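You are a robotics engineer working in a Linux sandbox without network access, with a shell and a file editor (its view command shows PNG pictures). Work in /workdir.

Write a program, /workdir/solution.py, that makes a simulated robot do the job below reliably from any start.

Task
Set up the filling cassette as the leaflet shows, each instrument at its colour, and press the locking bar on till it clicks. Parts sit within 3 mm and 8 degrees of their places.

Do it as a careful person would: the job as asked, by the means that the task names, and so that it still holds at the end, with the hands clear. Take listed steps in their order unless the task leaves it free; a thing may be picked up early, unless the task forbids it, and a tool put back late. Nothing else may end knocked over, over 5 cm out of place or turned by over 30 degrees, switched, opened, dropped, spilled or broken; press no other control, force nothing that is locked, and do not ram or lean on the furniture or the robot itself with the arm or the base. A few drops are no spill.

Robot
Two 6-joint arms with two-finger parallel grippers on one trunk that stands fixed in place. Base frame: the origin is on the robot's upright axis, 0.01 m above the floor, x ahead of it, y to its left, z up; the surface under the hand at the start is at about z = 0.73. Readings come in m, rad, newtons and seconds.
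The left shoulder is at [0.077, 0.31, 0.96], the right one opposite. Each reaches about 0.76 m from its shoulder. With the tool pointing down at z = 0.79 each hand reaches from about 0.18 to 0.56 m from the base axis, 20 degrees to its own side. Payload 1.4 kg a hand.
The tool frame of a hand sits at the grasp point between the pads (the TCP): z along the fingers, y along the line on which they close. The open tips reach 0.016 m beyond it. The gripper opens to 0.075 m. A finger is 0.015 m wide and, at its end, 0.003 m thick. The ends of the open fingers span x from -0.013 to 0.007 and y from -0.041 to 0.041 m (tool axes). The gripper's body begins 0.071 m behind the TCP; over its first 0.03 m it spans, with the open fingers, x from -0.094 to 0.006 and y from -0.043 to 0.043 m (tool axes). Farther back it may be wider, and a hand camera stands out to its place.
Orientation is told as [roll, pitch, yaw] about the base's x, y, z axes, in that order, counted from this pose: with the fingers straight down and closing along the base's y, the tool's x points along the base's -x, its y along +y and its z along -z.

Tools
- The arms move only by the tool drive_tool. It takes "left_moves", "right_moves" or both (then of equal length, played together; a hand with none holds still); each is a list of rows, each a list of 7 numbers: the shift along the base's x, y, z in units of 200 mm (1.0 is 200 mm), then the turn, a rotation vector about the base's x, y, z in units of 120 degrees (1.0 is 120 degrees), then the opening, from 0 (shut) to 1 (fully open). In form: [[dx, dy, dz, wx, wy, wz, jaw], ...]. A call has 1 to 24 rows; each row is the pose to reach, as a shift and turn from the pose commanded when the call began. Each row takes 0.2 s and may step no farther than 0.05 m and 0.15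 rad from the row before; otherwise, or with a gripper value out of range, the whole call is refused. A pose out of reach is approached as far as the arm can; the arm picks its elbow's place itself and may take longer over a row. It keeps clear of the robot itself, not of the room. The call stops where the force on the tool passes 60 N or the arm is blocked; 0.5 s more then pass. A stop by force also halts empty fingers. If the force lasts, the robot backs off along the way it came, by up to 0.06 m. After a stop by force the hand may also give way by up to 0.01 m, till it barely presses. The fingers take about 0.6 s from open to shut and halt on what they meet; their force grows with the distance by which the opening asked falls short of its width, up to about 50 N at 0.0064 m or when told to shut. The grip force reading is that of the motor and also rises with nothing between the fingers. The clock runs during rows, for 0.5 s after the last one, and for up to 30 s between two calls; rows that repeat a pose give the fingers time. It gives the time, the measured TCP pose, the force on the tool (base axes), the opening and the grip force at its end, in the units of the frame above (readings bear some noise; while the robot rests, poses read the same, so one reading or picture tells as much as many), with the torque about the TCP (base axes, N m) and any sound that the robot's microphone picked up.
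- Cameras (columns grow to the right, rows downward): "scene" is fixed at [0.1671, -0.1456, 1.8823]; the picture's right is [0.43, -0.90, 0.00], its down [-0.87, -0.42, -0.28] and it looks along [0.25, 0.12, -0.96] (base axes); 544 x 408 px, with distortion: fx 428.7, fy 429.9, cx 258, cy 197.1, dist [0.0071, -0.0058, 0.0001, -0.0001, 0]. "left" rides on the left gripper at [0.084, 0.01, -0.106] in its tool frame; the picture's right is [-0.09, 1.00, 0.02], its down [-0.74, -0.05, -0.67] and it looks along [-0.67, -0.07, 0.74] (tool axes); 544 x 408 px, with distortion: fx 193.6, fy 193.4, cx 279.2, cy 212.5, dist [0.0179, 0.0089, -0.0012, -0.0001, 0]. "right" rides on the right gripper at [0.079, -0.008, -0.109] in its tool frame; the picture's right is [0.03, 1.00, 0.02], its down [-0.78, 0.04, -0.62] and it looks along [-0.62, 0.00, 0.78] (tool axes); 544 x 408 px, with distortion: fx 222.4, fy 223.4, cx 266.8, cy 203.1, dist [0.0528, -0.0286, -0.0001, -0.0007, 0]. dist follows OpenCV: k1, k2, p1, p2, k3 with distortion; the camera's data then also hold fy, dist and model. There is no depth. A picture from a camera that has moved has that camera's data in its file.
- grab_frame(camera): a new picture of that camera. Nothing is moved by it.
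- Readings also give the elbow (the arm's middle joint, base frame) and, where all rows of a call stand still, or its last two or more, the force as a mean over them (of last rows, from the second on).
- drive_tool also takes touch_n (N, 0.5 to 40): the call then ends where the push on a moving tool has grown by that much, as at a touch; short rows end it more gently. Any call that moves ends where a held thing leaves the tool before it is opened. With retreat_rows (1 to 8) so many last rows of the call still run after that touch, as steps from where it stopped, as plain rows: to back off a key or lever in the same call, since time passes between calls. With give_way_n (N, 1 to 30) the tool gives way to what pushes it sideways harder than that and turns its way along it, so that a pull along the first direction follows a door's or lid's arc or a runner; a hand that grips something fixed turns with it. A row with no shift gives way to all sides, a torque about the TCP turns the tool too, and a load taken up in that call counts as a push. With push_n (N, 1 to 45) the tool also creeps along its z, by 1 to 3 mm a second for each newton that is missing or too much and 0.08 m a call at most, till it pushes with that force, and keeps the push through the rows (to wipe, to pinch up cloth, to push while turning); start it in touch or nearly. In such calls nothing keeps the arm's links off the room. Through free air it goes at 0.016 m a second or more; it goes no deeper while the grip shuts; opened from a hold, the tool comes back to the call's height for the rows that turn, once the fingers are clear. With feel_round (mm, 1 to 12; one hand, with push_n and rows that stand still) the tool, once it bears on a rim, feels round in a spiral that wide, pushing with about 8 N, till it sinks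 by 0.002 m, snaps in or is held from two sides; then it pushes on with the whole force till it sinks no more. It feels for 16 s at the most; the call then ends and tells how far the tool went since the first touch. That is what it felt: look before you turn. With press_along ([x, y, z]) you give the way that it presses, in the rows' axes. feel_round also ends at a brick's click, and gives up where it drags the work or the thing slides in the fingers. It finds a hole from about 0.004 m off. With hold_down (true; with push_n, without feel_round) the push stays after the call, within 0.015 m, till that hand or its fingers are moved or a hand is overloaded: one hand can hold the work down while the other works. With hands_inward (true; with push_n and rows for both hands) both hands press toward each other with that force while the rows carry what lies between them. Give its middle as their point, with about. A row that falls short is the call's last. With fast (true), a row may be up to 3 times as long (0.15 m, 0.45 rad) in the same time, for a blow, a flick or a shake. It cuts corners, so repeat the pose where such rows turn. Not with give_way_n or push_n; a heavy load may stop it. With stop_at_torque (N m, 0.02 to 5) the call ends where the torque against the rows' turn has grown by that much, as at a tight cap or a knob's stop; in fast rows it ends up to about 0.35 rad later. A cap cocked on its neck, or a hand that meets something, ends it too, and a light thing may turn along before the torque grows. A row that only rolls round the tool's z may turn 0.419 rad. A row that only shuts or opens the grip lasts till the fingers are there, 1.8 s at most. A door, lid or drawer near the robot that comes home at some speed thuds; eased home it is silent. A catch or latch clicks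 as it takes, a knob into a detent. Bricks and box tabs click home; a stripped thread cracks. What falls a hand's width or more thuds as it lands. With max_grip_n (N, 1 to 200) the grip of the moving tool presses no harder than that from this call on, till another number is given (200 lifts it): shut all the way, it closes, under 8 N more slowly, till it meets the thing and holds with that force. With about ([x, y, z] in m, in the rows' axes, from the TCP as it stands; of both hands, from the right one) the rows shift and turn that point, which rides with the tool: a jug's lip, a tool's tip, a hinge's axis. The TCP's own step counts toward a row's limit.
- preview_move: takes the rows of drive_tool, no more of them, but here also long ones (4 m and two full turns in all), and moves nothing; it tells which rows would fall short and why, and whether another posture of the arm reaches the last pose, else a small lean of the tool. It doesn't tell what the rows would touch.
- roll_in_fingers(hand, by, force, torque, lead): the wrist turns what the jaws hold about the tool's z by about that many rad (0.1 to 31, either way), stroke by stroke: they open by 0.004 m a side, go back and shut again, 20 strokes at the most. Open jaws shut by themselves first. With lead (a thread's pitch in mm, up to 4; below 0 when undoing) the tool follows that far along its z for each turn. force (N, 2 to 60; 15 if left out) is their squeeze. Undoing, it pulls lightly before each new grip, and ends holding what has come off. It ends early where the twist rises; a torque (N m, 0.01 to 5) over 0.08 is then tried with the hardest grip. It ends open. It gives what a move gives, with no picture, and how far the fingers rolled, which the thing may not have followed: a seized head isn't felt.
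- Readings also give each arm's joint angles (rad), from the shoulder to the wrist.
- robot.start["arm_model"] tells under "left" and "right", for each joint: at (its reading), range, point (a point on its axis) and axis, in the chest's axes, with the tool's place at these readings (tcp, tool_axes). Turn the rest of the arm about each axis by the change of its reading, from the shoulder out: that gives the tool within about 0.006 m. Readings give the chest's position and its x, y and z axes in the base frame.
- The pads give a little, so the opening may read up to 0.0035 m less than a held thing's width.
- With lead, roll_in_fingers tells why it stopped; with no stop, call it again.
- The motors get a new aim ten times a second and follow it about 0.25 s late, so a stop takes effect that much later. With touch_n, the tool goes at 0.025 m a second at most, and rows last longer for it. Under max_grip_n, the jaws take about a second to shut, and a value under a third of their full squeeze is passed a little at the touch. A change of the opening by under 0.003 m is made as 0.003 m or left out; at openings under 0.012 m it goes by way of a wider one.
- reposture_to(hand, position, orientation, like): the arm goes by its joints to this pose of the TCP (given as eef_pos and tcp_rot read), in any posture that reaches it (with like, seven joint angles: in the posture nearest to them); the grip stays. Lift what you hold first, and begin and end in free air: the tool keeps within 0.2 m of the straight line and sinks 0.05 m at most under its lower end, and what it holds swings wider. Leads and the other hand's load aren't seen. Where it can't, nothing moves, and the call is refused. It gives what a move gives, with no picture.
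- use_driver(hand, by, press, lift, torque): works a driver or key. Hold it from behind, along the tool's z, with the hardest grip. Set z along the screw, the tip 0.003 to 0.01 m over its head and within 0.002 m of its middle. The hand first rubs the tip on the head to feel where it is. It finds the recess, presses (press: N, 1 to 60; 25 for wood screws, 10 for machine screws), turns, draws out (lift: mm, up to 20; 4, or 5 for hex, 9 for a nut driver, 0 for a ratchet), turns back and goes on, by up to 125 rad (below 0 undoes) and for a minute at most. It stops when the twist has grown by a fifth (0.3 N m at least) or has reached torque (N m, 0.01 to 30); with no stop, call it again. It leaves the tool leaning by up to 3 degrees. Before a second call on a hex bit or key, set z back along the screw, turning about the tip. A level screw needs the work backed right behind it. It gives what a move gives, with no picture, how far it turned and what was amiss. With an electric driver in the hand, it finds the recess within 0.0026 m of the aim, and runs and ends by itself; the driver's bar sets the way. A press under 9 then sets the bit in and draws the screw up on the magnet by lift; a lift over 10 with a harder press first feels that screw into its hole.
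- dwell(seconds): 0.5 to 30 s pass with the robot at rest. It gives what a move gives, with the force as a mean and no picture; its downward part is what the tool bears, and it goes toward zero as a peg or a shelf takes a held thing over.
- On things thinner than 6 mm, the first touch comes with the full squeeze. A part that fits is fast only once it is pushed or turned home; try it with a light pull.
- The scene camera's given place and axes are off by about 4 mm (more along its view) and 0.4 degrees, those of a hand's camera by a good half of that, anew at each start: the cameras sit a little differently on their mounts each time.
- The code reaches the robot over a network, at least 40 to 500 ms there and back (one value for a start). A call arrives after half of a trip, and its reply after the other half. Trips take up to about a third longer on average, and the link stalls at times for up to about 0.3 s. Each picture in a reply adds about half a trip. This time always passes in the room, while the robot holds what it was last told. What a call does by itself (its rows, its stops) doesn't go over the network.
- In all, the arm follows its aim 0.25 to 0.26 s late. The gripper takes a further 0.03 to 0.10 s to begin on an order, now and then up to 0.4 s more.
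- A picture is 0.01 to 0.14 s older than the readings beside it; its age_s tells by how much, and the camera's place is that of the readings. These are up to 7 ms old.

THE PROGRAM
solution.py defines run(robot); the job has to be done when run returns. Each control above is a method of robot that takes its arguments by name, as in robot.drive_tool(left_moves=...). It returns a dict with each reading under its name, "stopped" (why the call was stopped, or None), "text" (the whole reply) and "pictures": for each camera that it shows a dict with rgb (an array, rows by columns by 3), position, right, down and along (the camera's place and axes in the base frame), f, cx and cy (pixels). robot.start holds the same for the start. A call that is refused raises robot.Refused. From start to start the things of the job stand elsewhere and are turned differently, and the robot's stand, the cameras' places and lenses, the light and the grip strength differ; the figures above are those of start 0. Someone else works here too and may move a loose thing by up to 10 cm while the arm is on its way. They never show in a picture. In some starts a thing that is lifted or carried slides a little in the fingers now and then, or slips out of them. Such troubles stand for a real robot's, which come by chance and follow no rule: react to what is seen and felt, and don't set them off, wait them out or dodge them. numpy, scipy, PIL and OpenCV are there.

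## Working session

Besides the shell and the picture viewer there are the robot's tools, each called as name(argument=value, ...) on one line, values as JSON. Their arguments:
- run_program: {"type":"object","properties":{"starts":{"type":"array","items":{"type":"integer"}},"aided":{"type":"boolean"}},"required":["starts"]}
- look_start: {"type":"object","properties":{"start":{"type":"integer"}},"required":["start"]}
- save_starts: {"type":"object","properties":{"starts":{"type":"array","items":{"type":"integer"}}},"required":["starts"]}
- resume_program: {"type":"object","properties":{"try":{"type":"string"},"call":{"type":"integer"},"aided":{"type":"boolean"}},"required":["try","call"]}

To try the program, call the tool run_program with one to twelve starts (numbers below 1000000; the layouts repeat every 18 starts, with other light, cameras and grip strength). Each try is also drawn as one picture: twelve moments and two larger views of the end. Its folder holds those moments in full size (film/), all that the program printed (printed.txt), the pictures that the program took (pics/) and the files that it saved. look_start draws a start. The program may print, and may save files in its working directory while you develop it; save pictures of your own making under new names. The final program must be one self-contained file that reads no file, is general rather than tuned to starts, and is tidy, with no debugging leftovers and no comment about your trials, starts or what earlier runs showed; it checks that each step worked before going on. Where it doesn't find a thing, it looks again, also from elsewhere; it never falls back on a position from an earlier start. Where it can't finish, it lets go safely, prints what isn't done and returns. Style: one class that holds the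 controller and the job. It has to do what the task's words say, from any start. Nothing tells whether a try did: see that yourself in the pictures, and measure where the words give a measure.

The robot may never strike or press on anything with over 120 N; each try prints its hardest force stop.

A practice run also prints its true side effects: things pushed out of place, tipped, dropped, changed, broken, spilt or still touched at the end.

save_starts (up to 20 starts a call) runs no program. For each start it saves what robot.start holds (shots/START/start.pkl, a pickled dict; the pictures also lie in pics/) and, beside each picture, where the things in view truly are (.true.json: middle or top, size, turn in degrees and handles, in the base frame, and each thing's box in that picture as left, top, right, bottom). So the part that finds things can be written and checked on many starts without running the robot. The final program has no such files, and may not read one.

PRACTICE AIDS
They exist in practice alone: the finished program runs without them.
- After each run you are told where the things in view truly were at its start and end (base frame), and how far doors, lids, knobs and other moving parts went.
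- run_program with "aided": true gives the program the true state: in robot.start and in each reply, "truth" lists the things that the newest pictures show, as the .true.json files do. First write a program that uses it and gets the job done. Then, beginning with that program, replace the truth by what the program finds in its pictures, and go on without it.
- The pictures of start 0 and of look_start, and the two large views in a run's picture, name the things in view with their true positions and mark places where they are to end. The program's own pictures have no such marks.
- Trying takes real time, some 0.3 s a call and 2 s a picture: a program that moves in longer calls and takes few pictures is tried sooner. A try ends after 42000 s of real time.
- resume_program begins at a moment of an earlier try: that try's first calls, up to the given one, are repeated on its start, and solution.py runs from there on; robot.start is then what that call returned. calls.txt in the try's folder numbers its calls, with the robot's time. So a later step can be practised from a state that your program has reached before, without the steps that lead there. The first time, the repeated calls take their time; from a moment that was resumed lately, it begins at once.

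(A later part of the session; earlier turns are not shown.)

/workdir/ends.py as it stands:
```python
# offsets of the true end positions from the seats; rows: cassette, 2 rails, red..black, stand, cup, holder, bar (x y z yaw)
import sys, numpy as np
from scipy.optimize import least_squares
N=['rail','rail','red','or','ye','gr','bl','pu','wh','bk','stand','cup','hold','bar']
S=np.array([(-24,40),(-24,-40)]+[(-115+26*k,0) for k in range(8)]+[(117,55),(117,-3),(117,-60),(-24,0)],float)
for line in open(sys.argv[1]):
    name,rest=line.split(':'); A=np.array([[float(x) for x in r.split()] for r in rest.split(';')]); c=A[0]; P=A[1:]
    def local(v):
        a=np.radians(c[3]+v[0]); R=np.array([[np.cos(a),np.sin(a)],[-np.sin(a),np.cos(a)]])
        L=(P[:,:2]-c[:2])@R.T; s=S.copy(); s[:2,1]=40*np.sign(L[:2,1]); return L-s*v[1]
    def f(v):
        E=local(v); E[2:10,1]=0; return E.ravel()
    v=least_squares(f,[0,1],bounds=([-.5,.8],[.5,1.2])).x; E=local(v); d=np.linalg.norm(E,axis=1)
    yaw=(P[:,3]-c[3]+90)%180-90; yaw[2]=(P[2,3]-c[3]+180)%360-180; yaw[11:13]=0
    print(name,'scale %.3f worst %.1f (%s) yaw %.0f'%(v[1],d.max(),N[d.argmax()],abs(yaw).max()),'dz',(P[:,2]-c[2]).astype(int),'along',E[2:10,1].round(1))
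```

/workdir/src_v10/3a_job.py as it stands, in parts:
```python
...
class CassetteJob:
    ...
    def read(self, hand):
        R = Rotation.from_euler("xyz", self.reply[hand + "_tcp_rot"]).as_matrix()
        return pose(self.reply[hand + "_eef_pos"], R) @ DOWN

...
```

run_program(starts=[103,104,105,106,107,109,110,111,113,115,116,117])

```text
start 103: the program ran to its end; ended at 944 s after 480 calls; force stops 0; side effects: none; picture: runs/045_start103/film.png
truly, at the start (base frame, m): filling cassette middle [0.456, -0.171, 0.75], turned -96.0 degrees; silicone rail middle [0.369, -0.463, 0.748], turned 81.0 degrees; silicone rail middle [0.42, -0.495, 0.748], turned 93.0 degrees; red mirror middle [0.459, 0.107, 0.753], turned -89.0 degrees; orange explorer middle [0.457, 0.195, 0.753], turned -89.0 degrees; yellow pocket probe middle [0.461, 0.049, 0.753], turned -89.0 degrees; green excavator middle [0.456, 0.253, 0.753], turned -89.0 degrees; blue plugger middle [0.458, 0.166, 0.753], turned -89.0 degrees; purple burnisher middle [0.46, 0.078, 0.753], turned -89.0 degrees; white liner applicator middle [0.456, 0.224, 0.753], turned -89.0 degrees; black composite paddle middle [0.459, 0.136, 0.753], turned -89.0 degrees; red bur stand middle [0.503, -0.401, 0.757], turned 92.0 degrees; liner cup middle [0.533, -0.474, 0.752], turned -78.0 degrees; pellet holder middle [0.51, -0.536, 0.756], turned -170.0 degrees; locking bar middle [0.469, -0.476, 0.748], turned 97.0 degrees; grey drying tray middle [0.458, 0.151, 0.745], turned -89.0 degrees
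truly, at the end (base frame, m): filling cassette middle [0.456, -0.171, 0.75], turned -96.0 degrees; silicone rail middle [0.419, -0.143, 0.748], turned 84.0 degrees; silicone rail middle [0.499, -0.152, 0.748], turned 84.0 degrees; red mirror middle [0.469, -0.056, 0.753], turned -96.0 degrees; orange explorer middle [0.466, -0.082, 0.753], turned -96.0 degrees; yellow pocket probe middle [0.465, -0.108, 0.753], turned -96.0 degrees; green excavator middle [0.46, -0.135, 0.753], turned -96.0 degrees; blue plugger middle [0.457, -0.16, 0.753], turned -96.0 degrees; purple burnisher middle [0.454, -0.187, 0.753], turned 84.0 degrees; white liner applicator middle [0.453, -0.213, 0.753], turned -96.0 degrees; black composite paddle middle [0.449, -0.238, 0.753], turned -96.0 degrees; red bur stand middle [0.499, -0.295, 0.757], turned -96.0 degrees; liner cup middle [0.441, -0.288, 0.752], turned -8.0 degrees; pellet holder middle [0.384, -0.282, 0.756], turned -99.0 degrees; locking bar middle [0.459, -0.147, 0.769], turned 84.0 degrees; cream fittings tray middle [0.442, -0.482, 0.738], turned -89.0 degrees
The cassette is set up, and the locking bar has clicked.

start 104: the program ran to its end; ended at 751 s after 423 calls; force stops 0; side effects: none; picture: runs/045_start104/film.png
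truly, at the start (base frame, m): filling cassette middle [0.439, -0.115, 0.754], turned -84.0 degrees; silicone rail middle [0.39, -0.447, 0.752], turned -102.0 degrees; silicone rail middle [0.43, -0.435, 0.752], turned 77.0 degrees; red mirror middle [0.412, 0.15, 0.757], turned -82.0 degrees; orange explorer middle [0.4, 0.238, 0.757], turned -82.0 degrees; yellow pocket probe middle [0.421, 0.092, 0.757], turned -82.0 degrees; green excavator middle [0.404, 0.209, 0.757], turned 98.0 degrees; blue plugger middle [0.392, 0.296, 0.757], turned 98.0 degrees; purple burnisher middle [0.416, 0.121, 0.757], turned -82.0 degrees; white liner applicator middle [0.408, 0.179, 0.757], turned -82.0 degrees; black composite paddle middle [0.396, 0.267, 0.757], turned -82.0 degrees; red bur stand middle [0.529, -0.378, 0.761], turned 101.0 degrees; liner cup middle [0.524, -0.444, 0.756], turned 173.0 degrees; pellet holder middle [0.501, -0.53, 0.76], turned 8.0 degrees; locking bar middle [0.469, -0.452, 0.752], turned 80.0 degrees; grey drying tray middle [0.406, 0.194, 0.749], turned -82.0 degrees
truly, at the end (base frame, m): filling cassette middle [0.439, -0.115, 0.754], turned -84.0 degrees; silicone rail middle [0.396, -0.095, 0.752], turned -84.0 degrees; silicone rail middle [0.477, -0.086, 0.752], turned 96.0 degrees; red mirror middle [0.425, 0.002, 0.757], turned -84.0 degrees; orange explorer middle [0.43, -0.025, 0.757], turned -84.0 degrees; yellow pocket probe middle [0.432, -0.051, 0.757], turned -84.0 degrees; green excavator middle [0.435, -0.078, 0.757], turned 96.0 degrees; blue plugger middle [0.438, -0.104, 0.757], turned 96.0 degrees; purple burnisher middle [0.44, -0.13, 0.757], turned -84.0 degrees; white liner applicator middle [0.445, -0.157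, 0.757], turned -84.0 degrees; black composite paddle middle [0.445, -0.183, 0.757], turned -84.0 degrees; red bur stand middle [0.508, -0.227, 0.761], turned -84.0 degrees; liner cup middle [0.449, -0.234, 0.756], turned -109.0 degrees; pellet holder middle [0.392, -0.239, 0.76], turned 89.0 degrees; locking bar middle [0.437, -0.09, 0.773], turned 96.0 degrees; cream fittings tray middle [0.453, -0.449, 0.741], turned -100.0 degrees
The cassette is set up, and the locking bar has clicked.

start 105: the program ran to its end; ended at 810 s after 468 calls; force stops 0; side effects: none; picture: runs/045_start105/film.png
truly, at the start (base frame, m): filling cassette middle [0.448, -0.131, 0.76], turned -98.0 degrees; silicone rail middle [0.361, -0.411, 0.759], turned 86.0 degrees; silicone rail middle [0.396, -0.449, 0.759], turned 90.0 degrees; red mirror middle [0.481, 0.109, 0.763], turned -96.0 degrees; orange explorer middle [0.491, 0.194, 0.763], turned -96.0 degrees; yellow pocket probe middle [0.475, 0.052, 0.763], turned -96.0 degrees; green excavator middle [0.497, 0.251, 0.763], turned -96.0 degrees; blue plugger middle [0.488, 0.166, 0.763], turned -96.0 degrees; purple burnisher middle [0.478, 0.081, 0.763], turned -96.0 degrees; white liner applicator middle [0.494, 0.222, 0.763], turned -96.0 degrees; black composite paddle middle [0.484, 0.137, 0.763], turned -96.0 degrees; red bur stand middle [0.517, -0.388, 0.768], turned -65.0 degrees; liner cup middle [0.516, -0.45, 0.763], turned -172.0 degrees; pellet holder middle [0.499, -0.487, 0.766], turned -65.0 degrees; locking bar middle [0.449, -0.424, 0.759], turned 79.0 degrees; grey drying tray middle [0.486, 0.152, 0.755], turned -96.0 degrees
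truly, at the end (base frame, m): filling cassette middle [0.448, -0.131, 0.76], turned -98.0 degrees; silicone rail middle [0.491, -0.114, 0.758], turned 82.0 degrees; silicone rail middle [0.413, -0.103, 0.758], turned 82.0 degrees; red mirror middle [0.465, -0.019, 0.763], turned -99.0 degrees; orange explorer middle [0.461, -0.045, 0.763], turned -98.0 degrees; yellow pocket probe middle [0.457, -0.07, 0.763], turned -98.0 degrees; green excavator middle [0.454, -0.095, 0.763], turned -98.0 degrees; blue plugger middle [0.45, -0.121, 0.763], turned -99.0 degrees; purple burnisher middle [0.446, -0.146, 0.763], turned -98.0 degrees; white liner applicator middle [0.443, -0.171, 0.763], turned -98.0 degrees; black composite paddle middle [0.439, -0.196, 0.763], turned -98.0 degrees; red bur stand middle [0.485, -0.253, 0.767], turned 82.0 degrees; liner cup middle [0.429, -0.244, 0.762], turned -103.0 degrees; pellet holder middle [0.373, -0.237, 0.766], turned 16.0 degrees; locking bar middle [0.452, -0.108, 0.779], turned 82.0 degrees; cream fittings tray middle [0.431, -0.438, 0.748], turned -100.0 degrees
The cassette is set up, and the locking bar has clicked.

start 106: the program ran to its end; ended at 701 s after 403 calls; force stops 0; side effects: none; picture: runs/045_start106/film.png
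truly, at the start (base frame, m): filling cassette middle [0.393, -0.106, 0.753], turned -88.0 degrees; silicone rail middle [0.305, -0.424, 0.751], turned 91.0 degrees; silicone rail middle [0.347, -0.399, 0.751], turned 93.0 degrees; red mirror middle [0.378, 0.154, 0.756], turned -91.0 degrees; orange explorer middle [0.382, 0.275, 0.756], turned 89.0 degrees; yellow pocket probe middle [0.377, 0.093, 0.756], turned -91.0 degrees; green excavator middle [0.382, 0.306, 0.756], turned -91.0 degrees; blue plugger middle [0.38, 0.215, 0.756], turned -91.0 degrees; purple burnisher middle [0.378, 0.123, 0.756], turned -91.0 degrees; white liner applicator middle [0.381, 0.246, 0.756], turned 89.0 degrees; black composite paddle middle [0.379, 0.184, 0.756], turned -91.0 degrees; red bur stand middle [0.441, -0.352, 0.76], turned 92.0 degrees; liner cup middle [0.458, -0.422, 0.755], turned -148.0 degrees; pellet holder middle [0.448, -0.476, 0.758], turned 180.0 degrees; locking bar middle [0.396, -0.433, 0.751], turned 94.0 degrees; cream fittings tray middle [0.388, -0.42, 0.739], turned -87.0 degrees
truly, at the end (base frame, m): filling cassette middle [0.393, -0.106, 0.753], turned -88.0 degrees; silicone rail middle [0.35, -0.082, 0.751], turned 92.0 degrees; silicone rail middle [0.435, -0.079, 0.751], turned 92.0 degrees; red mirror middle [0.387, 0.016, 0.756], turned -88.0 degrees; orange explorer middle [0.389, -0.013, 0.756], turned 92.0 degrees; yellow pocket probe middle [0.391, -0.039, 0.756], turned -88.0 degrees; green excavator middle [0.393, -0.067, 0.756], turned -88.0 degrees; blue plugger middle [0.393, -0.094, 0.756], turned -88.0 degrees; purple burnisher middle [0.392, -0.122, 0.756], turned -88.0 degrees; white liner applicator middle [0.394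, -0.149, 0.756], turned 92.0 degrees; black composite paddle middle [0.394, -0.177, 0.756], turned -88.0 degrees; red bur stand middle [0.456, -0.227, 0.761], turned -88.0 degrees; liner cup middle [0.394, -0.23, 0.755], turned -70.0 degrees; pellet holder middle [0.334, -0.231, 0.759], turned -102.0 degrees; locking bar middle [0.392, -0.081, 0.773], turned 92.0 degrees; cream fittings tray middle [0.388, -0.42, 0.739], turned -87.0 degrees
The cassette is set up, and the locking bar has clicked.

start 107: the program ran to its end; ended at 786 s after 467 calls; force stops 0; side effects: none; picture: runs/045_start107/film.png
truly, at the start (base frame, m): filling cassette middle [0.468, -0.118, 0.768], turned -85.0 degrees; silicone rail middle [0.429, -0.41, 0.767], turned 102.0 degrees; silicone rail middle [0.478, -0.425, 0.767], turned 93.0 degrees; red mirror middle [0.449, 0.17, 0.772], turned -95.0 degrees; orange explorer middle [0.457, 0.258, 0.772], turned -95.0 degrees; yellow pocket probe middle [0.445, 0.109, 0.772], turned -95.0 degrees; green excavator middle [0.463, 0.319, 0.772], turned -95.0 degrees; blue plugger middle [0.455, 0.229, 0.772], turned -95.0 degrees; purple burnisher middle [0.46, 0.288, 0.772], turned 85.0 degrees; white liner applicator middle [0.447, 0.14, 0.772], turned 85.0 degrees; black composite paddle middle [0.452, 0.199, 0.772], turned -95.0 degrees; red bur stand middle [0.559, -0.34, 0.776], turned 87.0 degrees; liner cup middle [0.574, -0.389, 0.771], turned -20.0 degrees; pellet holder middle [0.56, -0.497, 0.774], turned -76.0 degrees; locking bar middle [0.509, -0.414, 0.767], turned 96.0 degrees; cream fittings tray middle [0.494, -0.415, 0.756], turned -84.0 degrees
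truly, at the end (base frame, m): filling cassette middle [0.468, -0.118, 0.768], turned -85.0 degrees; silicone rail middle [0.425, -0.097, 0.766], turned 95.0 degrees; silicone rail middle [0.508, -0.09, 0.766], turned 95.0 degrees; red mirror middle [0.459, 0.0, 0.771], turned -86.0 degrees; orange explorer middle [0.462, -0.026, 0.771], turned -85.0 degrees; yellow pocket probe middle [0.464, -0.053, 0.771], turned -85.0 degrees; green excavator middle [0.464, -0.08, 0.771], turned -86.0 degrees; blue plugger middle [0.467, -0.107, 0.771], turned -85.0 degrees; purple burnisher middle [0.468, -0.134, 0.771], turned 94.0 degrees; white liner applicator middle [0.471, -0.161, 0.771], turned 95.0 degrees; black composite paddle middle [0.474, -0.187, 0.771], turned -85.0 degrees; red bur stand middle [0.535, -0.234, 0.776], turned 95.0 degrees; liner cup middle [0.475, -0.238, 0.771], turned 47.0 degrees; pellet holder middle [0.417, -0.243, 0.774], turned -7.0 degrees; locking bar middle [0.466, -0.093, 0.788], turned 95.0 degrees; cream fittings tray middle [0.494, -0.415, 0.756], turned -84.0 degrees
The cassette is set up, and the locking bar has clicked.

start 109: the program ran to its end; ended at 842 s after 447 calls; force stops 0; side effects: none; picture: runs/045_start109/film.png
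truly, at the start (base frame, m): filling cassette middle [0.45, 0.002, 0.751], turned -86.0 degrees; silicone rail middle [0.385, -0.34, 0.749], turned 97.0 degrees; silicone rail middle [0.416, -0.331, 0.749], turned -79.0 degrees; red mirror middle [0.427, 0.271, 0.754], turned -79.0 degrees; orange explorer middle [0.41, 0.362, 0.754], turned -79.0 degrees; yellow pocket probe middle [0.439, 0.211, 0.754], turned -79.0 degrees; green excavator middle [0.399, 0.421, 0.754], turned -79.0 degrees; blue plugger middle [0.416, 0.332, 0.754], turned -79.0 degrees; purple burnisher middle [0.433, 0.241, 0.754], turned -79.0 degrees; white liner applicator middle [0.405, 0.391, 0.754], turned -79.0 degrees; black composite paddle middle [0.422, 0.301, 0.754], turned -79.0 degrees; red bur stand middle [0.515, -0.25, 0.758], turned 154.0 degrees; liner cup middle [0.506, -0.304, 0.753], turned 144.0 degrees; pellet holder middle [0.529, -0.395, 0.756], turned 120.0 degrees; locking bar middle [0.471, -0.321, 0.749], turned 95.0 degrees; grey drying tray middle [0.419, 0.316, 0.746], turned -79.0 degrees
truly, at the end (base frame, m): filling cassette middle [0.451, 0.002, 0.751], turned -86.0 degrees; silicone rail middle [0.406, 0.024, 0.749], turned 94.0 degrees; silicone rail middle [0.491, 0.031, 0.749], turned -86.0 degrees; red mirror middle [0.441, 0.123, 0.754], turned -86.0 degrees; orange explorer middle [0.443, 0.096, 0.754], turned -85.0 degrees; yellow pocket probe middle [0.446, 0.069, 0.754], turned -85.0 degrees; green excavator middle [0.449, 0.041, 0.754], turned -86.0 degrees; blue plugger middle [0.449, 0.014, 0.754], turned -85.0 degrees; purple burnisher middle [0.452, -0.014, 0.754], turned -85.0 degrees; white liner applicator middle [0.454, -0.041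, 0.754], turned -85.0 degrees; black composite paddle middle [0.455, -0.068, 0.754], turned -85.0 degrees; red bur stand middle [0.517, -0.116, 0.758], turned -86.0 degrees; liner cup middle [0.457, -0.122, 0.753], turned -151.0 degrees; pellet holder middle [0.397, -0.125, 0.757], turned -175.0 degrees; locking bar middle [0.449, 0.027, 0.771], turned 94.0 degrees; grey drying tray middle [0.419, 0.316, 0.746], turned -79.0 degrees
The cassette is set up, and the locking bar has clicked.

start 110: the program ran to its end; ended at 807 s after 473 calls; force stops 0; side effects: none; picture: runs/045_start110/film.png
truly, at the start (base frame, m): filling cassette middle [0.469, 0.002, 0.753], turned -80.0 degrees; silicone rail middle [0.466, -0.325, 0.752], turned 108.0 degrees; silicone rail middle [0.507, -0.329, 0.752], turned 116.0 degrees; red mirror middle [0.457, 0.268, 0.756], turned -103.0 degrees; orange explorer middle [0.475, 0.347, 0.756], turned -103.0 degrees; yellow pocket probe middle [0.446, 0.216, 0.756], turned -103.0 degrees; green excavator middle [0.487, 0.399, 0.756], turned -103.0 degrees; blue plugger middle [0.469, 0.321, 0.756], turned -103.0 degrees; purple burnisher middle [0.451, 0.242, 0.756], turned -103.0 degrees; white liner applicator middle [0.481, 0.372, 0.756], turned -103.0 degrees; black composite paddle middle [0.463, 0.294, 0.756], turned -103.0 degrees; red bur stand middle [0.563, -0.217, 0.761], turned -148.0 degrees; liner cup middle [0.566, -0.283, 0.756], turned 128.0 degrees; pellet holder middle [0.605, -0.368, 0.759], turned -99.0 degrees; locking bar middle [0.535, -0.305, 0.752], turned 111.0 degrees; cream fittings tray middle [0.52, -0.311, 0.742], turned -69.0 degrees
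truly, at the end (base frame, m): filling cassette middle [0.469, 0.002, 0.753], turned -80.0 degrees; silicone rail middle [0.429, 0.019, 0.752], turned 100.0 degrees; silicone rail middle [0.502, 0.031, 0.752], turned 100.0 degrees; red mirror middle [0.452, 0.108, 0.756], turned -80.0 degrees; orange explorer middle [0.456, 0.084, 0.756], turned -80.0 degrees; yellow pocket probe middle [0.459, 0.06, 0.756], turned -81.0 degrees; green excavator middle [0.464, 0.037, 0.756], turned -81.0 degrees; blue plugger middle [0.467, 0.013, 0.756], turned -81.0 degrees; purple burnisher middle [0.471, -0.011, 0.756], turned -81.0 degrees; white liner applicator middle [0.476, -0.035, 0.756], turned -81.0 degrees; black composite paddle middle [0.48, -0.058, 0.756], turned -80.0 degrees; red bur stand middle [0.538, -0.096, 0.76], turned -80.0 degrees; liner cup middle [0.484, -0.105, 0.755], turned -150.0 degrees; pellet holder middle [0.433, -0.114, 0.759], turned -17.0 degrees; locking bar middle [0.465, 0.024, 0.771], turned 100.0 degrees; cream fittings tray middle [0.52, -0.311, 0.742], turned -69.0 degrees
The cassette is set up, and the locking bar has clicked.

start 111: the program ran to its end; ended at 796 s after 417 calls; force stops 0; side effects: none; picture: runs/045_start111/film.png
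truly, at the start (base frame, m): filling cassette middle [0.394, -0.124, 0.752], turned -91.0 degrees; silicone rail middle [0.289, -0.443, 0.75], turned 96.0 degrees; silicone rail middle [0.339, -0.434, 0.75], turned 101.0 degrees; red mirror middle [0.373, 0.153, 0.755], turned -84.0 degrees; orange explorer middle [0.363, 0.245, 0.755], turned -84.0 degrees; yellow pocket probe middle [0.38, 0.094, 0.755], turned -84.0 degrees; green excavator middle [0.357, 0.305, 0.755], turned -84.0 degrees; blue plugger middle [0.367, 0.215, 0.755], turned -84.0 degrees; purple burnisher middle [0.377, 0.124, 0.755], turned -84.0 degrees; white liner applicator middle [0.36, 0.275, 0.755], turned -84.0 degrees; black composite paddle middle [0.37, 0.184, 0.755], turned -84.0 degrees; red bur stand middle [0.438, -0.378, 0.76], turned 85.0 degrees; liner cup middle [0.429, -0.441, 0.754], turned 169.0 degrees; pellet holder middle [0.423, -0.504, 0.758], turned -104.0 degrees; locking bar middle [0.385, -0.448, 0.75], turned 92.0 degrees; grey drying tray middle [0.368, 0.199, 0.747], turned -84.0 degrees
truly, at the end (base frame, m): filling cassette middle [0.394, -0.124, 0.752], turned -91.0 degrees; silicone rail middle [0.352, -0.098, 0.75], turned 89.0 degrees; silicone rail middle [0.437, -0.099, 0.75], turned 89.0 degrees; red mirror middle [0.396, -0.003, 0.755], turned -91.0 degrees; orange explorer middle [0.395, -0.03, 0.755], turned -91.0 degrees; yellow pocket probe middle [0.395, -0.057, 0.755], turned -91.0 degrees; green excavator middle [0.394, -0.085, 0.755], turned -91.0 degrees; blue plugger middle [0.394, -0.112, 0.755], turned -91.0 degrees; purple burnisher middle [0.393, -0.139, 0.755], turned -91.0 degrees; white liner applicator middle [0.394, -0.167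, 0.755], turned -91.0 degrees; black composite paddle middle [0.392, -0.195, 0.755], turned -91.0 degrees; red bur stand middle [0.449, -0.248, 0.76], turned -91.0 degrees; liner cup middle [0.388, -0.247, 0.754], turned -118.0 degrees; pellet holder middle [0.328, -0.246, 0.758], turned -31.0 degrees; locking bar middle [0.394, -0.099, 0.772], turned 89.0 degrees; cream fittings tray middle [0.371, -0.445, 0.739], turned -86.0 degrees
The cassette is set up, and the locking bar has clicked.

start 113: the program ran to its end; ended at 750 s after 471 calls; force stops 0; side effects: none; picture: runs/045_start113/film.png
truly, at the start (base frame, m): filling cassette middle [0.414, 0.006, 0.761], turned -87.0 degrees; silicone rail middle [0.347, -0.31, 0.759], turned 95.0 degrees; silicone rail middle [0.394, -0.318, 0.759], turned -80.0 degrees; red mirror middle [0.45, 0.264, 0.765], turned -89.0 degrees; orange explorer middle [0.448, 0.354, 0.765], turned -89.0 degrees; yellow pocket probe middle [0.452, 0.204, 0.765], turned -89.0 degrees; green excavator middle [0.447, 0.413, 0.765], turned -89.0 degrees; blue plugger middle [0.451, 0.234, 0.765], turned -89.0 degrees; purple burnisher middle [0.449, 0.324, 0.765], turned -89.0 degrees; white liner applicator middle [0.448, 0.383, 0.765], turned -89.0 degrees; black composite paddle middle [0.45, 0.293, 0.765], turned -89.0 degrees; red bur stand middle [0.513, -0.244, 0.769], turned -58.0 degrees; liner cup middle [0.516, -0.322, 0.763], turned 93.0 degrees; pellet holder middle [0.534, -0.367, 0.767], turned 61.0 degrees; locking bar middle [0.465, -0.305, 0.757], turned 92.0 degrees; grey drying tray middle [0.449, 0.308, 0.756], turned -89.0 degrees
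truly, at the end (base frame, m): filling cassette middle [0.414, 0.006, 0.761], turned -87.0 degrees; silicone rail middle [0.454, 0.033, 0.759], turned 93.0 degrees; silicone rail middle [0.371, 0.029, 0.759], turned -87.0 degrees; red mirror middle [0.407, 0.125, 0.764], turned -87.0 degrees; orange explorer middle [0.409, 0.099, 0.764], turned -87.0 degrees; yellow pocket probe middle [0.411, 0.072, 0.764], turned -87.0 degrees; green excavator middle [0.412, 0.044, 0.764], turned -87.0 degrees; blue plugger middle [0.414, 0.018, 0.764], turned -87.0 degrees; purple burnisher middle [0.415, -0.009, 0.764], turned -87.0 degrees; white liner applicator middle [0.416, -0.036, 0.764], turned -87.0 degrees; black composite paddle middle [0.418, -0.063, 0.764], turned -87.0 degrees; red bur stand middle [0.476, -0.111, 0.769], turned 93.0 degrees; liner cup middle [0.416, -0.115, 0.764], turned 161.0 degrees; pellet holder middle [0.358, -0.117, 0.767], turned 178.0 degrees; locking bar middle [0.412, 0.031, 0.781], turned 93.0 degrees; cream fittings tray middle [0.445, -0.309, 0.748], turned -84.0 degrees
The cassette is set up, and the locking bar has clicked.

start 115: the program ran to its end; ended at 703 s after 423 calls; force stops 0; side effects: none; picture: runs/045_start115/film.png
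truly, at the start (base frame, m): filling cassette middle [0.358, 0.003, 0.761], turned -87.0 degrees; silicone rail middle [0.311, -0.283, 0.759], turned 91.0 degrees; silicone rail middle [0.355, -0.279, 0.759], turned 87.0 degrees; red mirror middle [0.393, 0.281, 0.764], turned -85.0 degrees; orange explorer middle [0.396, 0.253, 0.764], turned -85.0 degrees; yellow pocket probe middle [0.398, 0.225, 0.764], turned -85.0 degrees; green excavator middle [0.381, 0.421, 0.764], turned -85.0 degrees; blue plugger middle [0.388, 0.338, 0.764], turned -85.0 degrees; purple burnisher middle [0.386, 0.366, 0.764], turned -85.0 degrees; white liner applicator middle [0.383, 0.393, 0.764], turned -85.0 degrees; black composite paddle middle [0.391, 0.309, 0.764], turned -85.0 degrees; red bur stand middle [0.456, -0.222, 0.768], turned 116.0 degrees; liner cup middle [0.442, -0.269, 0.763], turned 9.0 degrees; pellet holder middle [0.446, -0.388, 0.767], turned -39.0 degrees; locking bar middle [0.382, -0.286, 0.759], turned -94.0 degrees; grey drying tray middle [0.389, 0.323, 0.757], turned -85.0 degrees
truly, at the end (base frame, m): filling cassette middle [0.358, 0.003, 0.761], turned -87.0 degrees; silicone rail middle [0.318, 0.024, 0.76], turned 93.0 degrees; silicone rail middle [0.396, 0.028, 0.76], turned 93.0 degrees; red mirror middle [0.352, 0.115, 0.764], turned -87.0 degrees; orange explorer middle [0.354, 0.09, 0.764], turned -87.0 degrees; yellow pocket probe middle [0.356, 0.065, 0.764], turned -87.0 degrees; green excavator middle [0.357, 0.038, 0.764], turned -87.0 degrees; blue plugger middle [0.358, 0.014, 0.764], turned -87.0 degrees; purple burnisher middle [0.358, -0.012, 0.764], turned -87.0 degrees; white liner applicator middle [0.36, -0.038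, 0.764], turned -87.0 degrees; black composite paddle middle [0.36, -0.062, 0.764], turned -87.0 degrees; red bur stand middle [0.418, -0.108, 0.768], turned -87.0 degrees; liner cup middle [0.361, -0.111, 0.764], turned 70.0 degrees; pellet holder middle [0.305, -0.115, 0.767], turned 37.0 degrees; locking bar middle [0.357, 0.026, 0.78], turned -87.0 degrees; cream fittings tray middle [0.385, -0.3, 0.749], turned -91.0 degrees
The cassette is set up, and the locking bar has clicked.

start 116: the program ran to its end; ended at 665 s after 397 calls; force stops 0; side effects: none; picture: runs/045_start116/film.png
truly, at the start (base frame, m): filling cassette middle [0.441, -0.083, 0.749], turned -84.0 degrees; silicone rail middle [0.374, -0.419, 0.747], turned -94.0 degrees; silicone rail middle [0.437, -0.398, 0.747], turned 82.0 degrees; red mirror middle [0.397, 0.192, 0.753], turned -79.0 degrees; orange explorer middle [0.38, 0.281, 0.753], turned -79.0 degrees; yellow pocket probe middle [0.41, 0.131, 0.753], turned -79.0 degrees; green excavator middle [0.368, 0.342, 0.753], turned -79.0 degrees; blue plugger middle [0.386, 0.251, 0.753], turned -79.0 degrees; purple burnisher middle [0.404, 0.162, 0.753], turned -79.0 degrees; white liner applicator middle [0.374, 0.311, 0.753], turned -79.0 degrees; black composite paddle middle [0.392, 0.221, 0.753], turned -79.0 degrees; red bur stand middle [0.53, -0.35, 0.757], turned 116.0 degrees; liner cup middle [0.519, -0.409, 0.751], turned -52.0 degrees; pellet holder middle [0.531, -0.476, 0.755], turned -56.0 degrees; locking bar middle [0.471, -0.411, 0.747], turned 84.0 degrees; grey drying tray middle [0.389, 0.236, 0.744], turned -79.0 degrees
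truly, at the end (base frame, m): filling cassette middle [0.441, -0.083, 0.749], turned -84.0 degrees; silicone rail middle [0.395, -0.062, 0.748], turned -84.0 degrees; silicone rail middle [0.48, -0.053, 0.748], turned 96.0 degrees; red mirror middle [0.425, 0.038, 0.753], turned -84.0 degrees; orange explorer middle [0.43, 0.01, 0.753], turned -84.0 degrees; yellow pocket probe middle [0.432, -0.018, 0.753], turned -84.0 degrees; green excavator middle [0.436, -0.044, 0.753], turned -84.0 degrees; blue plugger middle [0.439, -0.072, 0.753], turned -84.0 degrees; purple burnisher middle [0.441, -0.099, 0.753], turned -84.0 degrees; white liner applicator middle [0.446, -0.127, 0.753], turned -84.0 degrees; black composite paddle middle [0.448, -0.154, 0.753], turned -84.0 degrees; red bur stand middle [0.512, -0.199, 0.757], turned -84.0 degrees; liner cup middle [0.451, -0.207, 0.752], turned 28.0 degrees; pellet holder middle [0.392, -0.212, 0.756], turned 9.0 degrees; locking bar middle [0.438, -0.058, 0.769], turned 96.0 degrees; cream fittings tray middle [0.454, -0.409, 0.736], turned -96.0 degrees
The cassette is set up, and the locking bar has clicked.

start 117: the program ran to its end; ended at 958 s after 531 calls; force stops 0; side effects: none; picture: runs/045_start117/film.png
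truly, at the start (base frame, m): filling cassette middle [0.494, -0.132, 0.753], turned -95.0 degrees; silicone rail middle [0.435, -0.427, 0.752], turned 90.0 degrees; silicone rail middle [0.49, -0.421, 0.752], turned 87.0 degrees; red mirror middle [0.498, 0.126, 0.756], turned -87.0 degrees; orange explorer middle [0.492, 0.266, 0.756], turned -87.0 degrees; yellow pocket probe middle [0.502, 0.07, 0.756], turned -87.0 degrees; green excavator middle [0.495, 0.21, 0.756], turned -87.0 degrees; blue plugger middle [0.496, 0.182, 0.756], turned -87.0 degrees; purple burnisher middle [0.5, 0.098, 0.756], turned -87.0 degrees; white liner applicator middle [0.493, 0.237, 0.756], turned -87.0 degrees; black composite paddle middle [0.498, 0.153, 0.756], turned -87.0 degrees; red bur stand middle [0.594, -0.361, 0.761], turned 99.0 degrees; liner cup middle [0.596, -0.449, 0.756], turned 13.0 degrees; pellet holder middle [0.57, -0.399, 0.759], turned 164.0 degrees; locking bar middle [0.523, -0.413, 0.752], turned -95.0 degrees; cream fittings tray middle [0.516, -0.423, 0.742], turned -93.0 degrees
truly, at the end (base frame, m): filling cassette middle [0.494, -0.132, 0.753], turned -95.0 degrees; silicone rail middle [0.535, -0.112, 0.752], turned 85.0 degrees; silicone rail middle [0.458, -0.105, 0.752], turned 85.0 degrees; red mirror middle [0.503, -0.021, 0.756], turned -96.0 degrees; orange explorer middle [0.501, -0.046, 0.756], turned -95.0 degrees; yellow pocket probe middle [0.498, -0.071, 0.756], turned -95.0 degrees; green excavator middle [0.496, -0.096, 0.756], turned -95.0 degrees; blue plugger middle [0.493, -0.121, 0.756], turned -95.0 degrees; purple burnisher middle [0.491, -0.146, 0.756], turned -95.0 degrees; white liner applicator middle [0.491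, -0.171, 0.756], turned -95.0 degrees; black composite paddle middle [0.489, -0.196, 0.756], turned -95.0 degrees; red bur stand middle [0.537, -0.25, 0.76], turned -95.0 degrees; liner cup middle [0.481, -0.244, 0.755], turned 97.0 degrees; pellet holder middle [0.426, -0.239, 0.759], turned -126.0 degrees; locking bar middle [0.496, -0.109, 0.772], turned -95.0 degrees; cream fittings tray middle [0.517, -0.423, 0.742], turned -93.0 degrees
The cassette is set up, and the locking bar has clicked.
```

```bash
cd /workdir && cat > e45.txt <<'EOF'
103: 456 -171 750 -96;419 -143 748 84;499 -152 748 84;469 -56 753 -96;466 -82 753 -96;465 -108 753 -96;460 -135 753 -96;457 -160 753 -96;454 -187 753 84;453 -213 753 -96;449 -238 753 -96;499 -295 757 -96;441 -288 752 -8;384 -282 756 -99;459 -147 769 84
104: 439 -115 754 -84;396 -95 752 -84;477 -86 752 96;425 2 757 -84;430 -25 757 -84;432 -51 757 -84;435 -78 757 96;438 -104 757 96;440 -130 757 -84;445 -157 757 -84;445 -183 757 -84;508 -227 761 -84;449 -234 756 -109;392 -239 760 89;437 -90 773 96
105: 448 -131 760 -98;491 -114 758 82;413 -103 758 82;465 -19 763 -99;461 -45 763 -98;457 -70 763 -98;454 -95 763 -98;450 -121 763 -99;446 -146 763 -98;443 -171 763 -98;439 -196 763 -98;485 -253 767 82;429 -244 762 -103;373 -237 766 16;452 -108 779 82
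106: 393 -106 753 -88;350 -82 751 92;435 -79 751 92;387 16 756 -88;389 -13 756 92;391 -39 756 -88;393 -67 756 -88;393 -94 756 -88;392 -122 756 -88;394 -149 756 92;394 -177 756 -88;456 -227 761 -88;394 -230 755 -70;334 -231 759 -102;392 -81 773 92
107: 468 -118 768 -85;425 -97 766 95;508 -90 766 95;459 0 771 -86;462 -26 771 -85;464 -53 771 -85;464 -80 771 -86;467 -107 771 -85;468 -134 771 94;471 -161 771 95;474 -187 771 -85;535 -234 776 95;475 -238 771 47;417 -243 774 -7;466 -93 788 95
109: 451 2 751 -86;406 24 749 94;491 31 749 -86;441 123 754 -86;443 96 754 -85;446 69 754 -85;449 41 754 -86;449 14 754 -85;452 -14 754 -85;454 -41 754 -85;455 -68 754 -85;517 -116 758 -86;457 -122 753 -151;397 -125 757 -175;449 27 771 94
110: 469 2 753 -80;429 19 752 100;502 31 752 100;452 108 756 -80;456 84 756 -80;459 60 756 -81;464 37 756 -81;467 13 756 -81;471 -11 756 -81;476 -35 756 -81;480 -58 756 -80;538 -96 760 -80;484 -105 755 -150;433 -114 759 -17;465 24 771 100
111: 394 -124 752 -91;352 -98 750 89;437 -99 750 89;396 -3 755 -91;395 -30 755 -91;395 -57 755 -91;394 -85 755 -91;394 -112 755 -91;393 -139 755 -91;394 -167 755 -91;392 -195 755 -91;449 -248 760 -91;388 -247 754 -118;328 -246 758 -31;394 -99 772 89
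113: 414 6 761 -87;454 33 759 93;371 29 759 -87;407 125 764 -87;409 99 764 -87;411 72 764 -87;412 44 764 -87;414 18 764 -87;415 -9 764 -87;416 -36 764 -87;418 -63 764 -87;476 -111 769 93;416 -115 764 161;358 -117 767 178;412 31 781 93
115: 358 3 761 -87;318 24 760 93;396 28 760 93;352 115 764 -87;354 90 764 -87;356 65 764 -87;357 38 764 -87;358 14 764 -87;358 -12 764 -87;360 -38 764 -87;360 -62 764 -87;418 -108 768 -87;361 -111 764 70;305 -115 767 37;357 26 780 -87
116: 441 -83 749 -84;395 -62 748 -84;480 -53 748 96;425 38 753 -84;430 10 753 -84;432 -18 753 -84;436 -44 753 -84;439 -72 753 -84;441 -99 753 -84;446 -127 753 -84;448 -154 753 -84;512 -199 757 -84;451 -207 752 28;392 -212 756 9;438 -58 769 96
117: 494 -132 753 -95;535 -112 752 85;458 -105 752 85;503 -21 756 -96;501 -46 756 -95;498 -71 756 -95;496 -96 756 -95;493 -121 756 -95;491 -146 756 -95;491 -171 756 -95;489 -196 756 -95;537 -250 760 -95;481 -244 755 97;426 -239 759 -126;496 -109 772 -95
EOF
python3 ends.py e45.txt | cut -c1-100; md5sum solution.py runs/045_start117/solution.py; ls runs/045_start103/film | head -20
```

```text
103 scale 1.008 worst 2.4 (ye) yaw 0 dz [-2 -2  3  3  3  3  3  3  3  3  7  2  6 19] along [ 0.9  0.7
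104 scale 1.018 worst 1.6 (bk) yaw 0 dz [-2 -2  3  3  3  3  3  3  3  3  7  2  6 19] along [-1.   1. 
105 scale 0.983 worst 1.1 (rail) yaw 1 dz [-2 -2  3  3  3  3  3  3  3  3  7  2  6 19] along [0.8 0.6
106 scale 1.056 worst 1.8 (red) yaw 0 dz [-2 -2  3  3  3  3  3  3  3  3  8  2  6 20] along [-1.7 -0.
107 scale 1.032 worst 1.8 (or) yaw 1 dz [-2 -2  3  3  3  3  3  3  3  3  8  3  6 20] along [ 1.   1.8
109 scale 1.054 worst 1.2 (bk) yaw 1 dz [-2 -2  3  3  3  3  3  3  3  3  7  2  6 20] along [-1.1 -1.1
110 scale 0.928 worst 1.4 (gr) yaw 1 dz [-1 -1  3  3  3  3  3  3  3  3  7  2  6 18] along [ 1.2  1.1
111 scale 1.054 worst 1.0 (pu) yaw 0 dz [-2 -2  3  3  3  3  3  3  3  3  8  2  6 20] along [-0.6 -1. 
113 scale 1.033 worst 1.5 (red) yaw 0 dz [-2 -2  3  3  3  3  3  3  3  3  8  3  6 20] along [-1.5 -0.
115 scale 0.977 worst 1.5 (bk) yaw 0 dz [-1 -1  3  3  3  3  3  3  3  3  7  3  6 19] along [-0.1  0.6
116 scale 1.056 worst 2.7 (red) yaw 0 dz [-1 -1  4  4  4  4  4  4  4  4  8  3  7 20] along [-2.7 -0.
117 scale 0.967 worst 2.0 (bl) yaw 1 dz [-1 -1  3  3  3  3  3  3  3  3  7  2  6 19] along [-1.1 -0.9
c418d2a7a2f27b82989236cd75ddf5a7  solution.py
c418d2a7a2f27b82989236cd75ddf5a7  runs/045_start117/solution.py
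00_0s.png
01_27s.png
02_67s.png
03_101s.png
04_169s.png
05_215s.png
06_305s.png
07_388s.png
08_542s.png
09_678s.png
10_882s.png
11_944s.png
```

View /workdir/runs/045_start117/film.png

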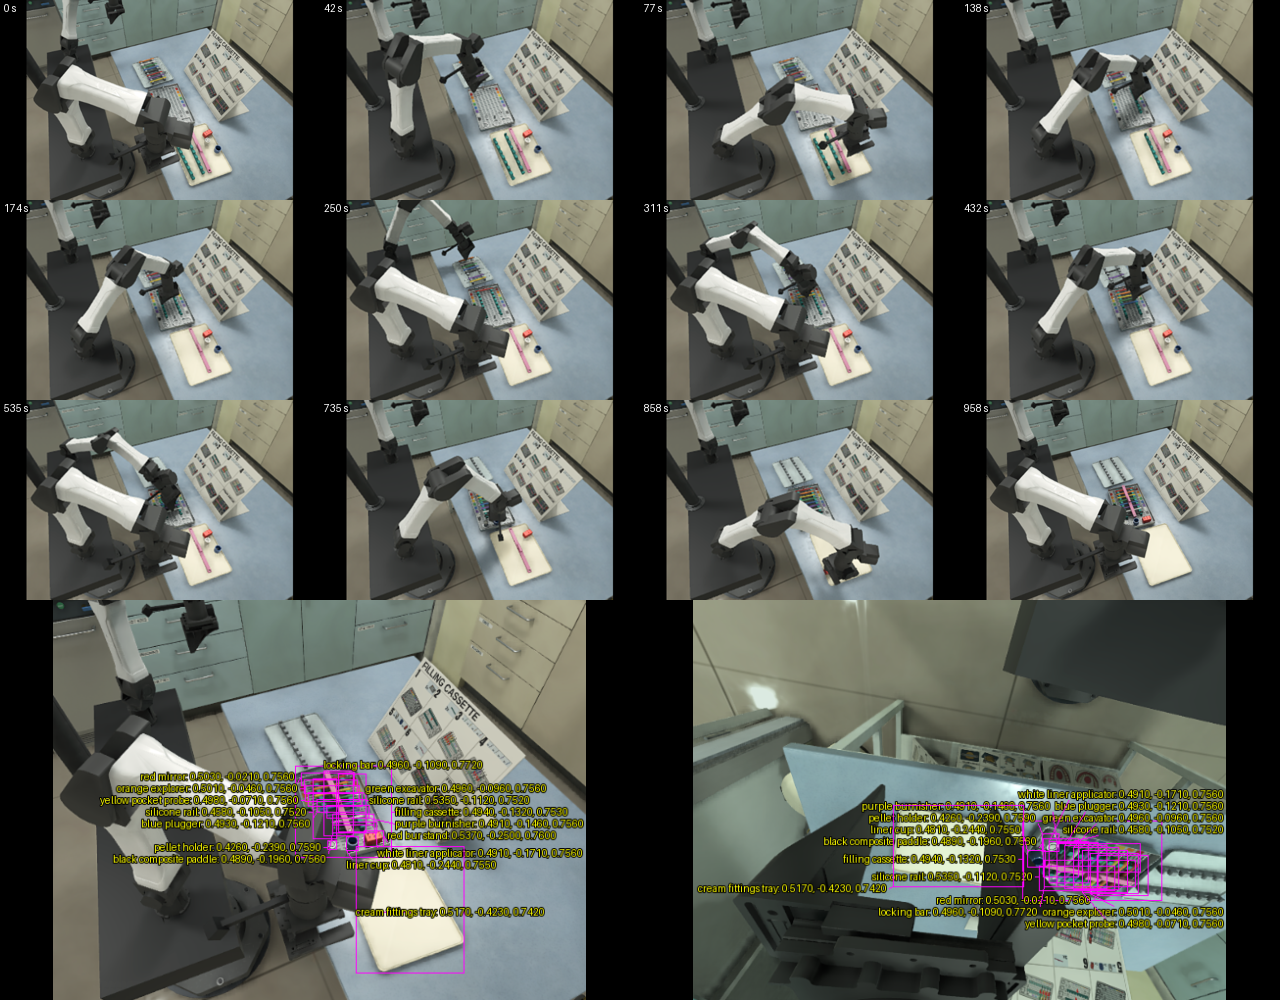

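```bash
cd /workdir && cat > e44.txt <<'EOF'
500010: 528 -26 761 -83;484 -6 759 97;566 3 759 97;512 93 764 -83;518 67 764 -84;522 40 764 -84;522 13 764 -84;525 -14 764 -84;529 -41 764 97;532 -68 764 96;535 -95 764 -84;599 -140 768 97;539 -147 763 8;479 -153 767 154;525 -1 780 97
83: 480 -135 749 178;501 -174 748 178;505 -97 748 178;590 -139 752 178;566 -139 752 177;541 -138 752 -3;515 -137 752 177;490 -135 752 177;466 -135 752 177;441 -133 752 177;415 -131 752 -3;365 -183 756 -2;367 -127 752 58;370 -72 755 -132;503 -136 768 178
114: 527 -26 761 -84;483 -6 759 96;566 3 759 96;515 93 764 -84;517 66 764 -84;520 39 764 -84;524 12 764 -84;525 -15 764 -84;529 -42 764 96;532 -69 764 96;535 -95 764 -84;598 -141 768 97;538 -147 763 8;479 -154 767 154;525 -1 780 96
132: 529 -25 761 -84;484 -5 759 96;568 5 759 96;514 94 764 -84;519 68 764 -84;523 41 764 -84;524 14 764 -84;526 -13 764 -84;529 -41 764 96;534 -67 764 96;536 -95 764 -84;599 -140 768 96;539 -146 763 7;480 -153 767 154;526 0 780 96
150: 529 -25 761 -84;568 4 759 96;484 -5 759 96;516 93 764 -84;519 66 764 -84;523 40 764 -84;525 13 764 -84;527 -14 764 -84;530 -41 764 96;534 -67 764 96;535 -95 764 -84;600 -140 768 96;540 -146 763 7;481 -153 767 154;526 -1 780 96
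102: 524 -45 758 11;509 -85 756 -169;495 -12 756 -169;420 -65 761 11;443 -58 761 -169;467 -54 761 -169;491 -51 761 -169;514 -44 761 -169;537 -39 761 -169;561 -36 761 -169;584 -31 761 -169;621 26 765 10;631 -27 760 -69;641 -79 763 -105;503 -49 775 -169
120: 526 -44 758 11;511 -85 756 11;497 -12 756 -169;421 -66 761 11;445 -60 761 -169;468 -55 761 -169;492 -49 761 -169;516 -44 761 -169;540 -40 761 -169;563 -35 761 -169;586 -31 761 -169;622 27 765 11;632 -26 760 -96;642 -77 763 -101;504 -48 775 -169
101: 479 -121 749 178;504 -84 748 178;500 -160 748 178;590 -125 752 178;565 -125 752 177;540 -125 752 -2;514 -123 752 177;490 -121 752 178;465 -121 752 177;440 -120 752 177;415 -117 752 177;364 -170 756 -2;368 -114 752 57;370 -59 755 -129;502 -122 768 178
119: 479 -121 749 178;504 -84 748 178;501 -161 748 178;590 -126 752 178;565 -126 752 178;539 -124 752 -2;514 -122 752 178;489 -121 752 178;464 -119 752 178;440 -120 752 178;415 -117 752 178;365 -170 756 -3;367 -114 752 58;369 -59 755 -128;502 -122 768 178
100: 506 -70 756 155;545 -44 754 155;511 -117 754 155;610 -119 759 155;586 -110 759 -25;563 -96 759 -25;539 -87 759 154;516 -75 759 155;493 -64 759 155;470 -53 759 155;446 -43 759 155;377 -70 763 155;402 -18 758 79;426 33 762 80;528 -80 775 155
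108: 468 -162 749 98;512 -181 747 98;430 -192 747 98;483 -280 752 97;480 -253 752 -82;475 -227 752 -82;471 -200 752 -82;469 -174 752 -82;466 -146 752 -82;462 -120 752 -82;458 -93 752 -82;395 -49 756 98;455 -41 751 -71;513 -33 755 73;471 -186 768 98
112: 505 -52 760 -94;468 -26 759 86;546 -31 759 -94;511 59 763 -94;511 34 763 -94;510 8 763 -94;508 -17 763 -94;505 -41 763 -94;503 -66 763 87;504 -92 763 -94;501 -115 763 86;551 -168 767 86;495 -164 763 41;441 -161 766 -58;507 -29 779 86
EOF
cat > j3.py <<'EOF'
import re, subprocess, numpy as np
np.set_printoptions(precision=1,suppress=True,linewidth=200)
C="red orange yellow green blue purple white black".split(); T=[];M=[];M1=[]
for line in subprocess.check_output(['python3','ends.py','e44.txt'],text=True).splitlines():
    n=line.split()[0]; t=np.array(line.split('along')[1].strip(' []').split(),float)
    log=open(f'runs/044_start{n}/log.txt').read()
    v=[[float(x) for x in re.findall(rf'JUDGE \d+ {c} instrument True \[ *(\S+)',log)] for c in C]
    m=np.array([x[-1] for x in v]); m1=np.array([x[0] for x in v]); T+=[t];M+=[m];M1+=[m1]
    print(n,line.split('worst')[1][:10],'true',t,'first',m1,'review',m)
T,M,M1=map(np.array,(T,M,M1))
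print('true sd %.2f; first-true mean %.2f sd %.2f; review-true sd %.2f; review-first sd %.2f'%(T.std(),(M1-T).mean(),(M1-T).std(),(M-T).std(),(M-M1).std()),(M1-T).mean(0).round(2).tolist())
EOF
python3 j3.py
```

```text
500010  2.5 (red) true [-2.4  0.6  1.5 -1.5 -1.6 -0.7 -0.8 -0.9] first [-1.4  0.5  1.5 -1.4 -1.4 -0.3 -1.2 -0.1] review [-1.5  0.5  1.6 -1.2 -1.3 -0.4 -1.1 -0. ]
83  1.3 (bk)  true [-0.8  0.2  0.3  0.5 -0.4  0.6 -0.3 -1.2] first [ 1.3  1.6  0.8  0.5 -0.3  0.5  0.7 -0.9] review [ 1.   1.7  0.9  0.6 -0.2  0.4  0.5 -1. ]
114  1.5 (red) true [ 1.5  0.5  0.4  1.3 -0.7  0.2  0.1  0.1] first [ 0.4 -0.3  0.4  0.4 -1.2 -1.1 -0.9 -0.6] review [ 1.5 -0.4  0.3  0.8 -1.1 -1.1 -0.7 -0.4]
132  2.0 (red) true [-2.   0.2  1.2 -0.7 -1.7 -1.7  0.4 -0.7] first [-0.6  0.3  1.2 -0.6 -1.5 -1.1 -0.1  0.4] review [-0.6  0.1  1.3 -0.7 -1.4 -1.2 -0.   0.4]
150  2.1 (bk)  true [ 0.4  0.4  1.4  0.3 -0.7 -0.8  0.2 -2. ] first [ 1.   0.1  0.9 -0.2 -1.4 -1.1  0.4 -1.1] review [ 1.   0.2  1.  -0.  -1.  -1.2  0.3 -1. ]
102  3.4 (pu)  true [0.1 2.6 2.  0.4 2.9 3.4 1.8 2.4] first [ 0.3  1.2  0.4 -0.4  1.3  1.3  0.7  1.1] review [ 0.7  1.6  0.8 -0.1  1.7  2.4  0.8  1. ]
120  2.0 (bl)  true [-1.2  0.   0.5  1.7  1.9  1.2  1.6  1.1] first [-0.3 -0.2 -0.7  1.2  1.1  0.4  1.   0.1] review [-0.3  0.1 -0.7  1.4  1.1  0.4  0.8  0.1]
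101  1.7 (ye)  true [-0.5  0.5  1.5  0.6 -0.4  0.6  0.6 -1.4] first [ 0.4  0.8  1.1  1.2 -0.6  0.1  1.1 -0.9] review [ 0.3  0.6  0.9  1.1 -0.6 -0.   1.1 -1. ]
119  1.9 (or)  true [ 0.9  1.8  0.8 -0.3 -0.4 -1.4  0.5 -1.6] first [ 0.9  1.3  0.1 -0.2 -0.4 -1.3  1.  -0.7] review [ 1.4  1.8  0.5 -0.1  0.1 -1.2  1.1 -0.8]
100  2.4 (or)  true [ 0.3  2.3 -0.6  1.4  0.3  0.1 -0.1  1. ] first [ 0.9  0.2 -0.9  1.4  0.5  0.4 -0.1  0.9] review [ 0.9  1.2 -0.7  1.5  0.6  0.3 -0.2  0.8]
108  2.2 (gr)  true [ 1.   0.3  1.8  2.1  0.6 -0.2  0.3  0.6] first [ 1.  -0.3  1.3  1.3  0.  -0.2 -0.3  0.2] review [ 0.8 -0.4  1.4  1.3 -0.2 -0.6 -0.4  0.2]
112  1.5 (wh)  true [-0.9  0.7  1.3  0.8 -0.7 -1.1  1.5 -0.1] first [-0.7 -0.3  0.4 -0.2 -1.4 -1.3  0.9 -0.9] review [-0.8 -0.4  0.3 -0.2 -1.3 -1.2  1.  -1. ]
true sd 1.16; first-true mean -0.19 sd 0.75; review-true sd 0.67; review-first sd 0.25 [0.57, -0.43, -0.47, -0.3, -0.37, -0.32, -0.22, 0.02]
```

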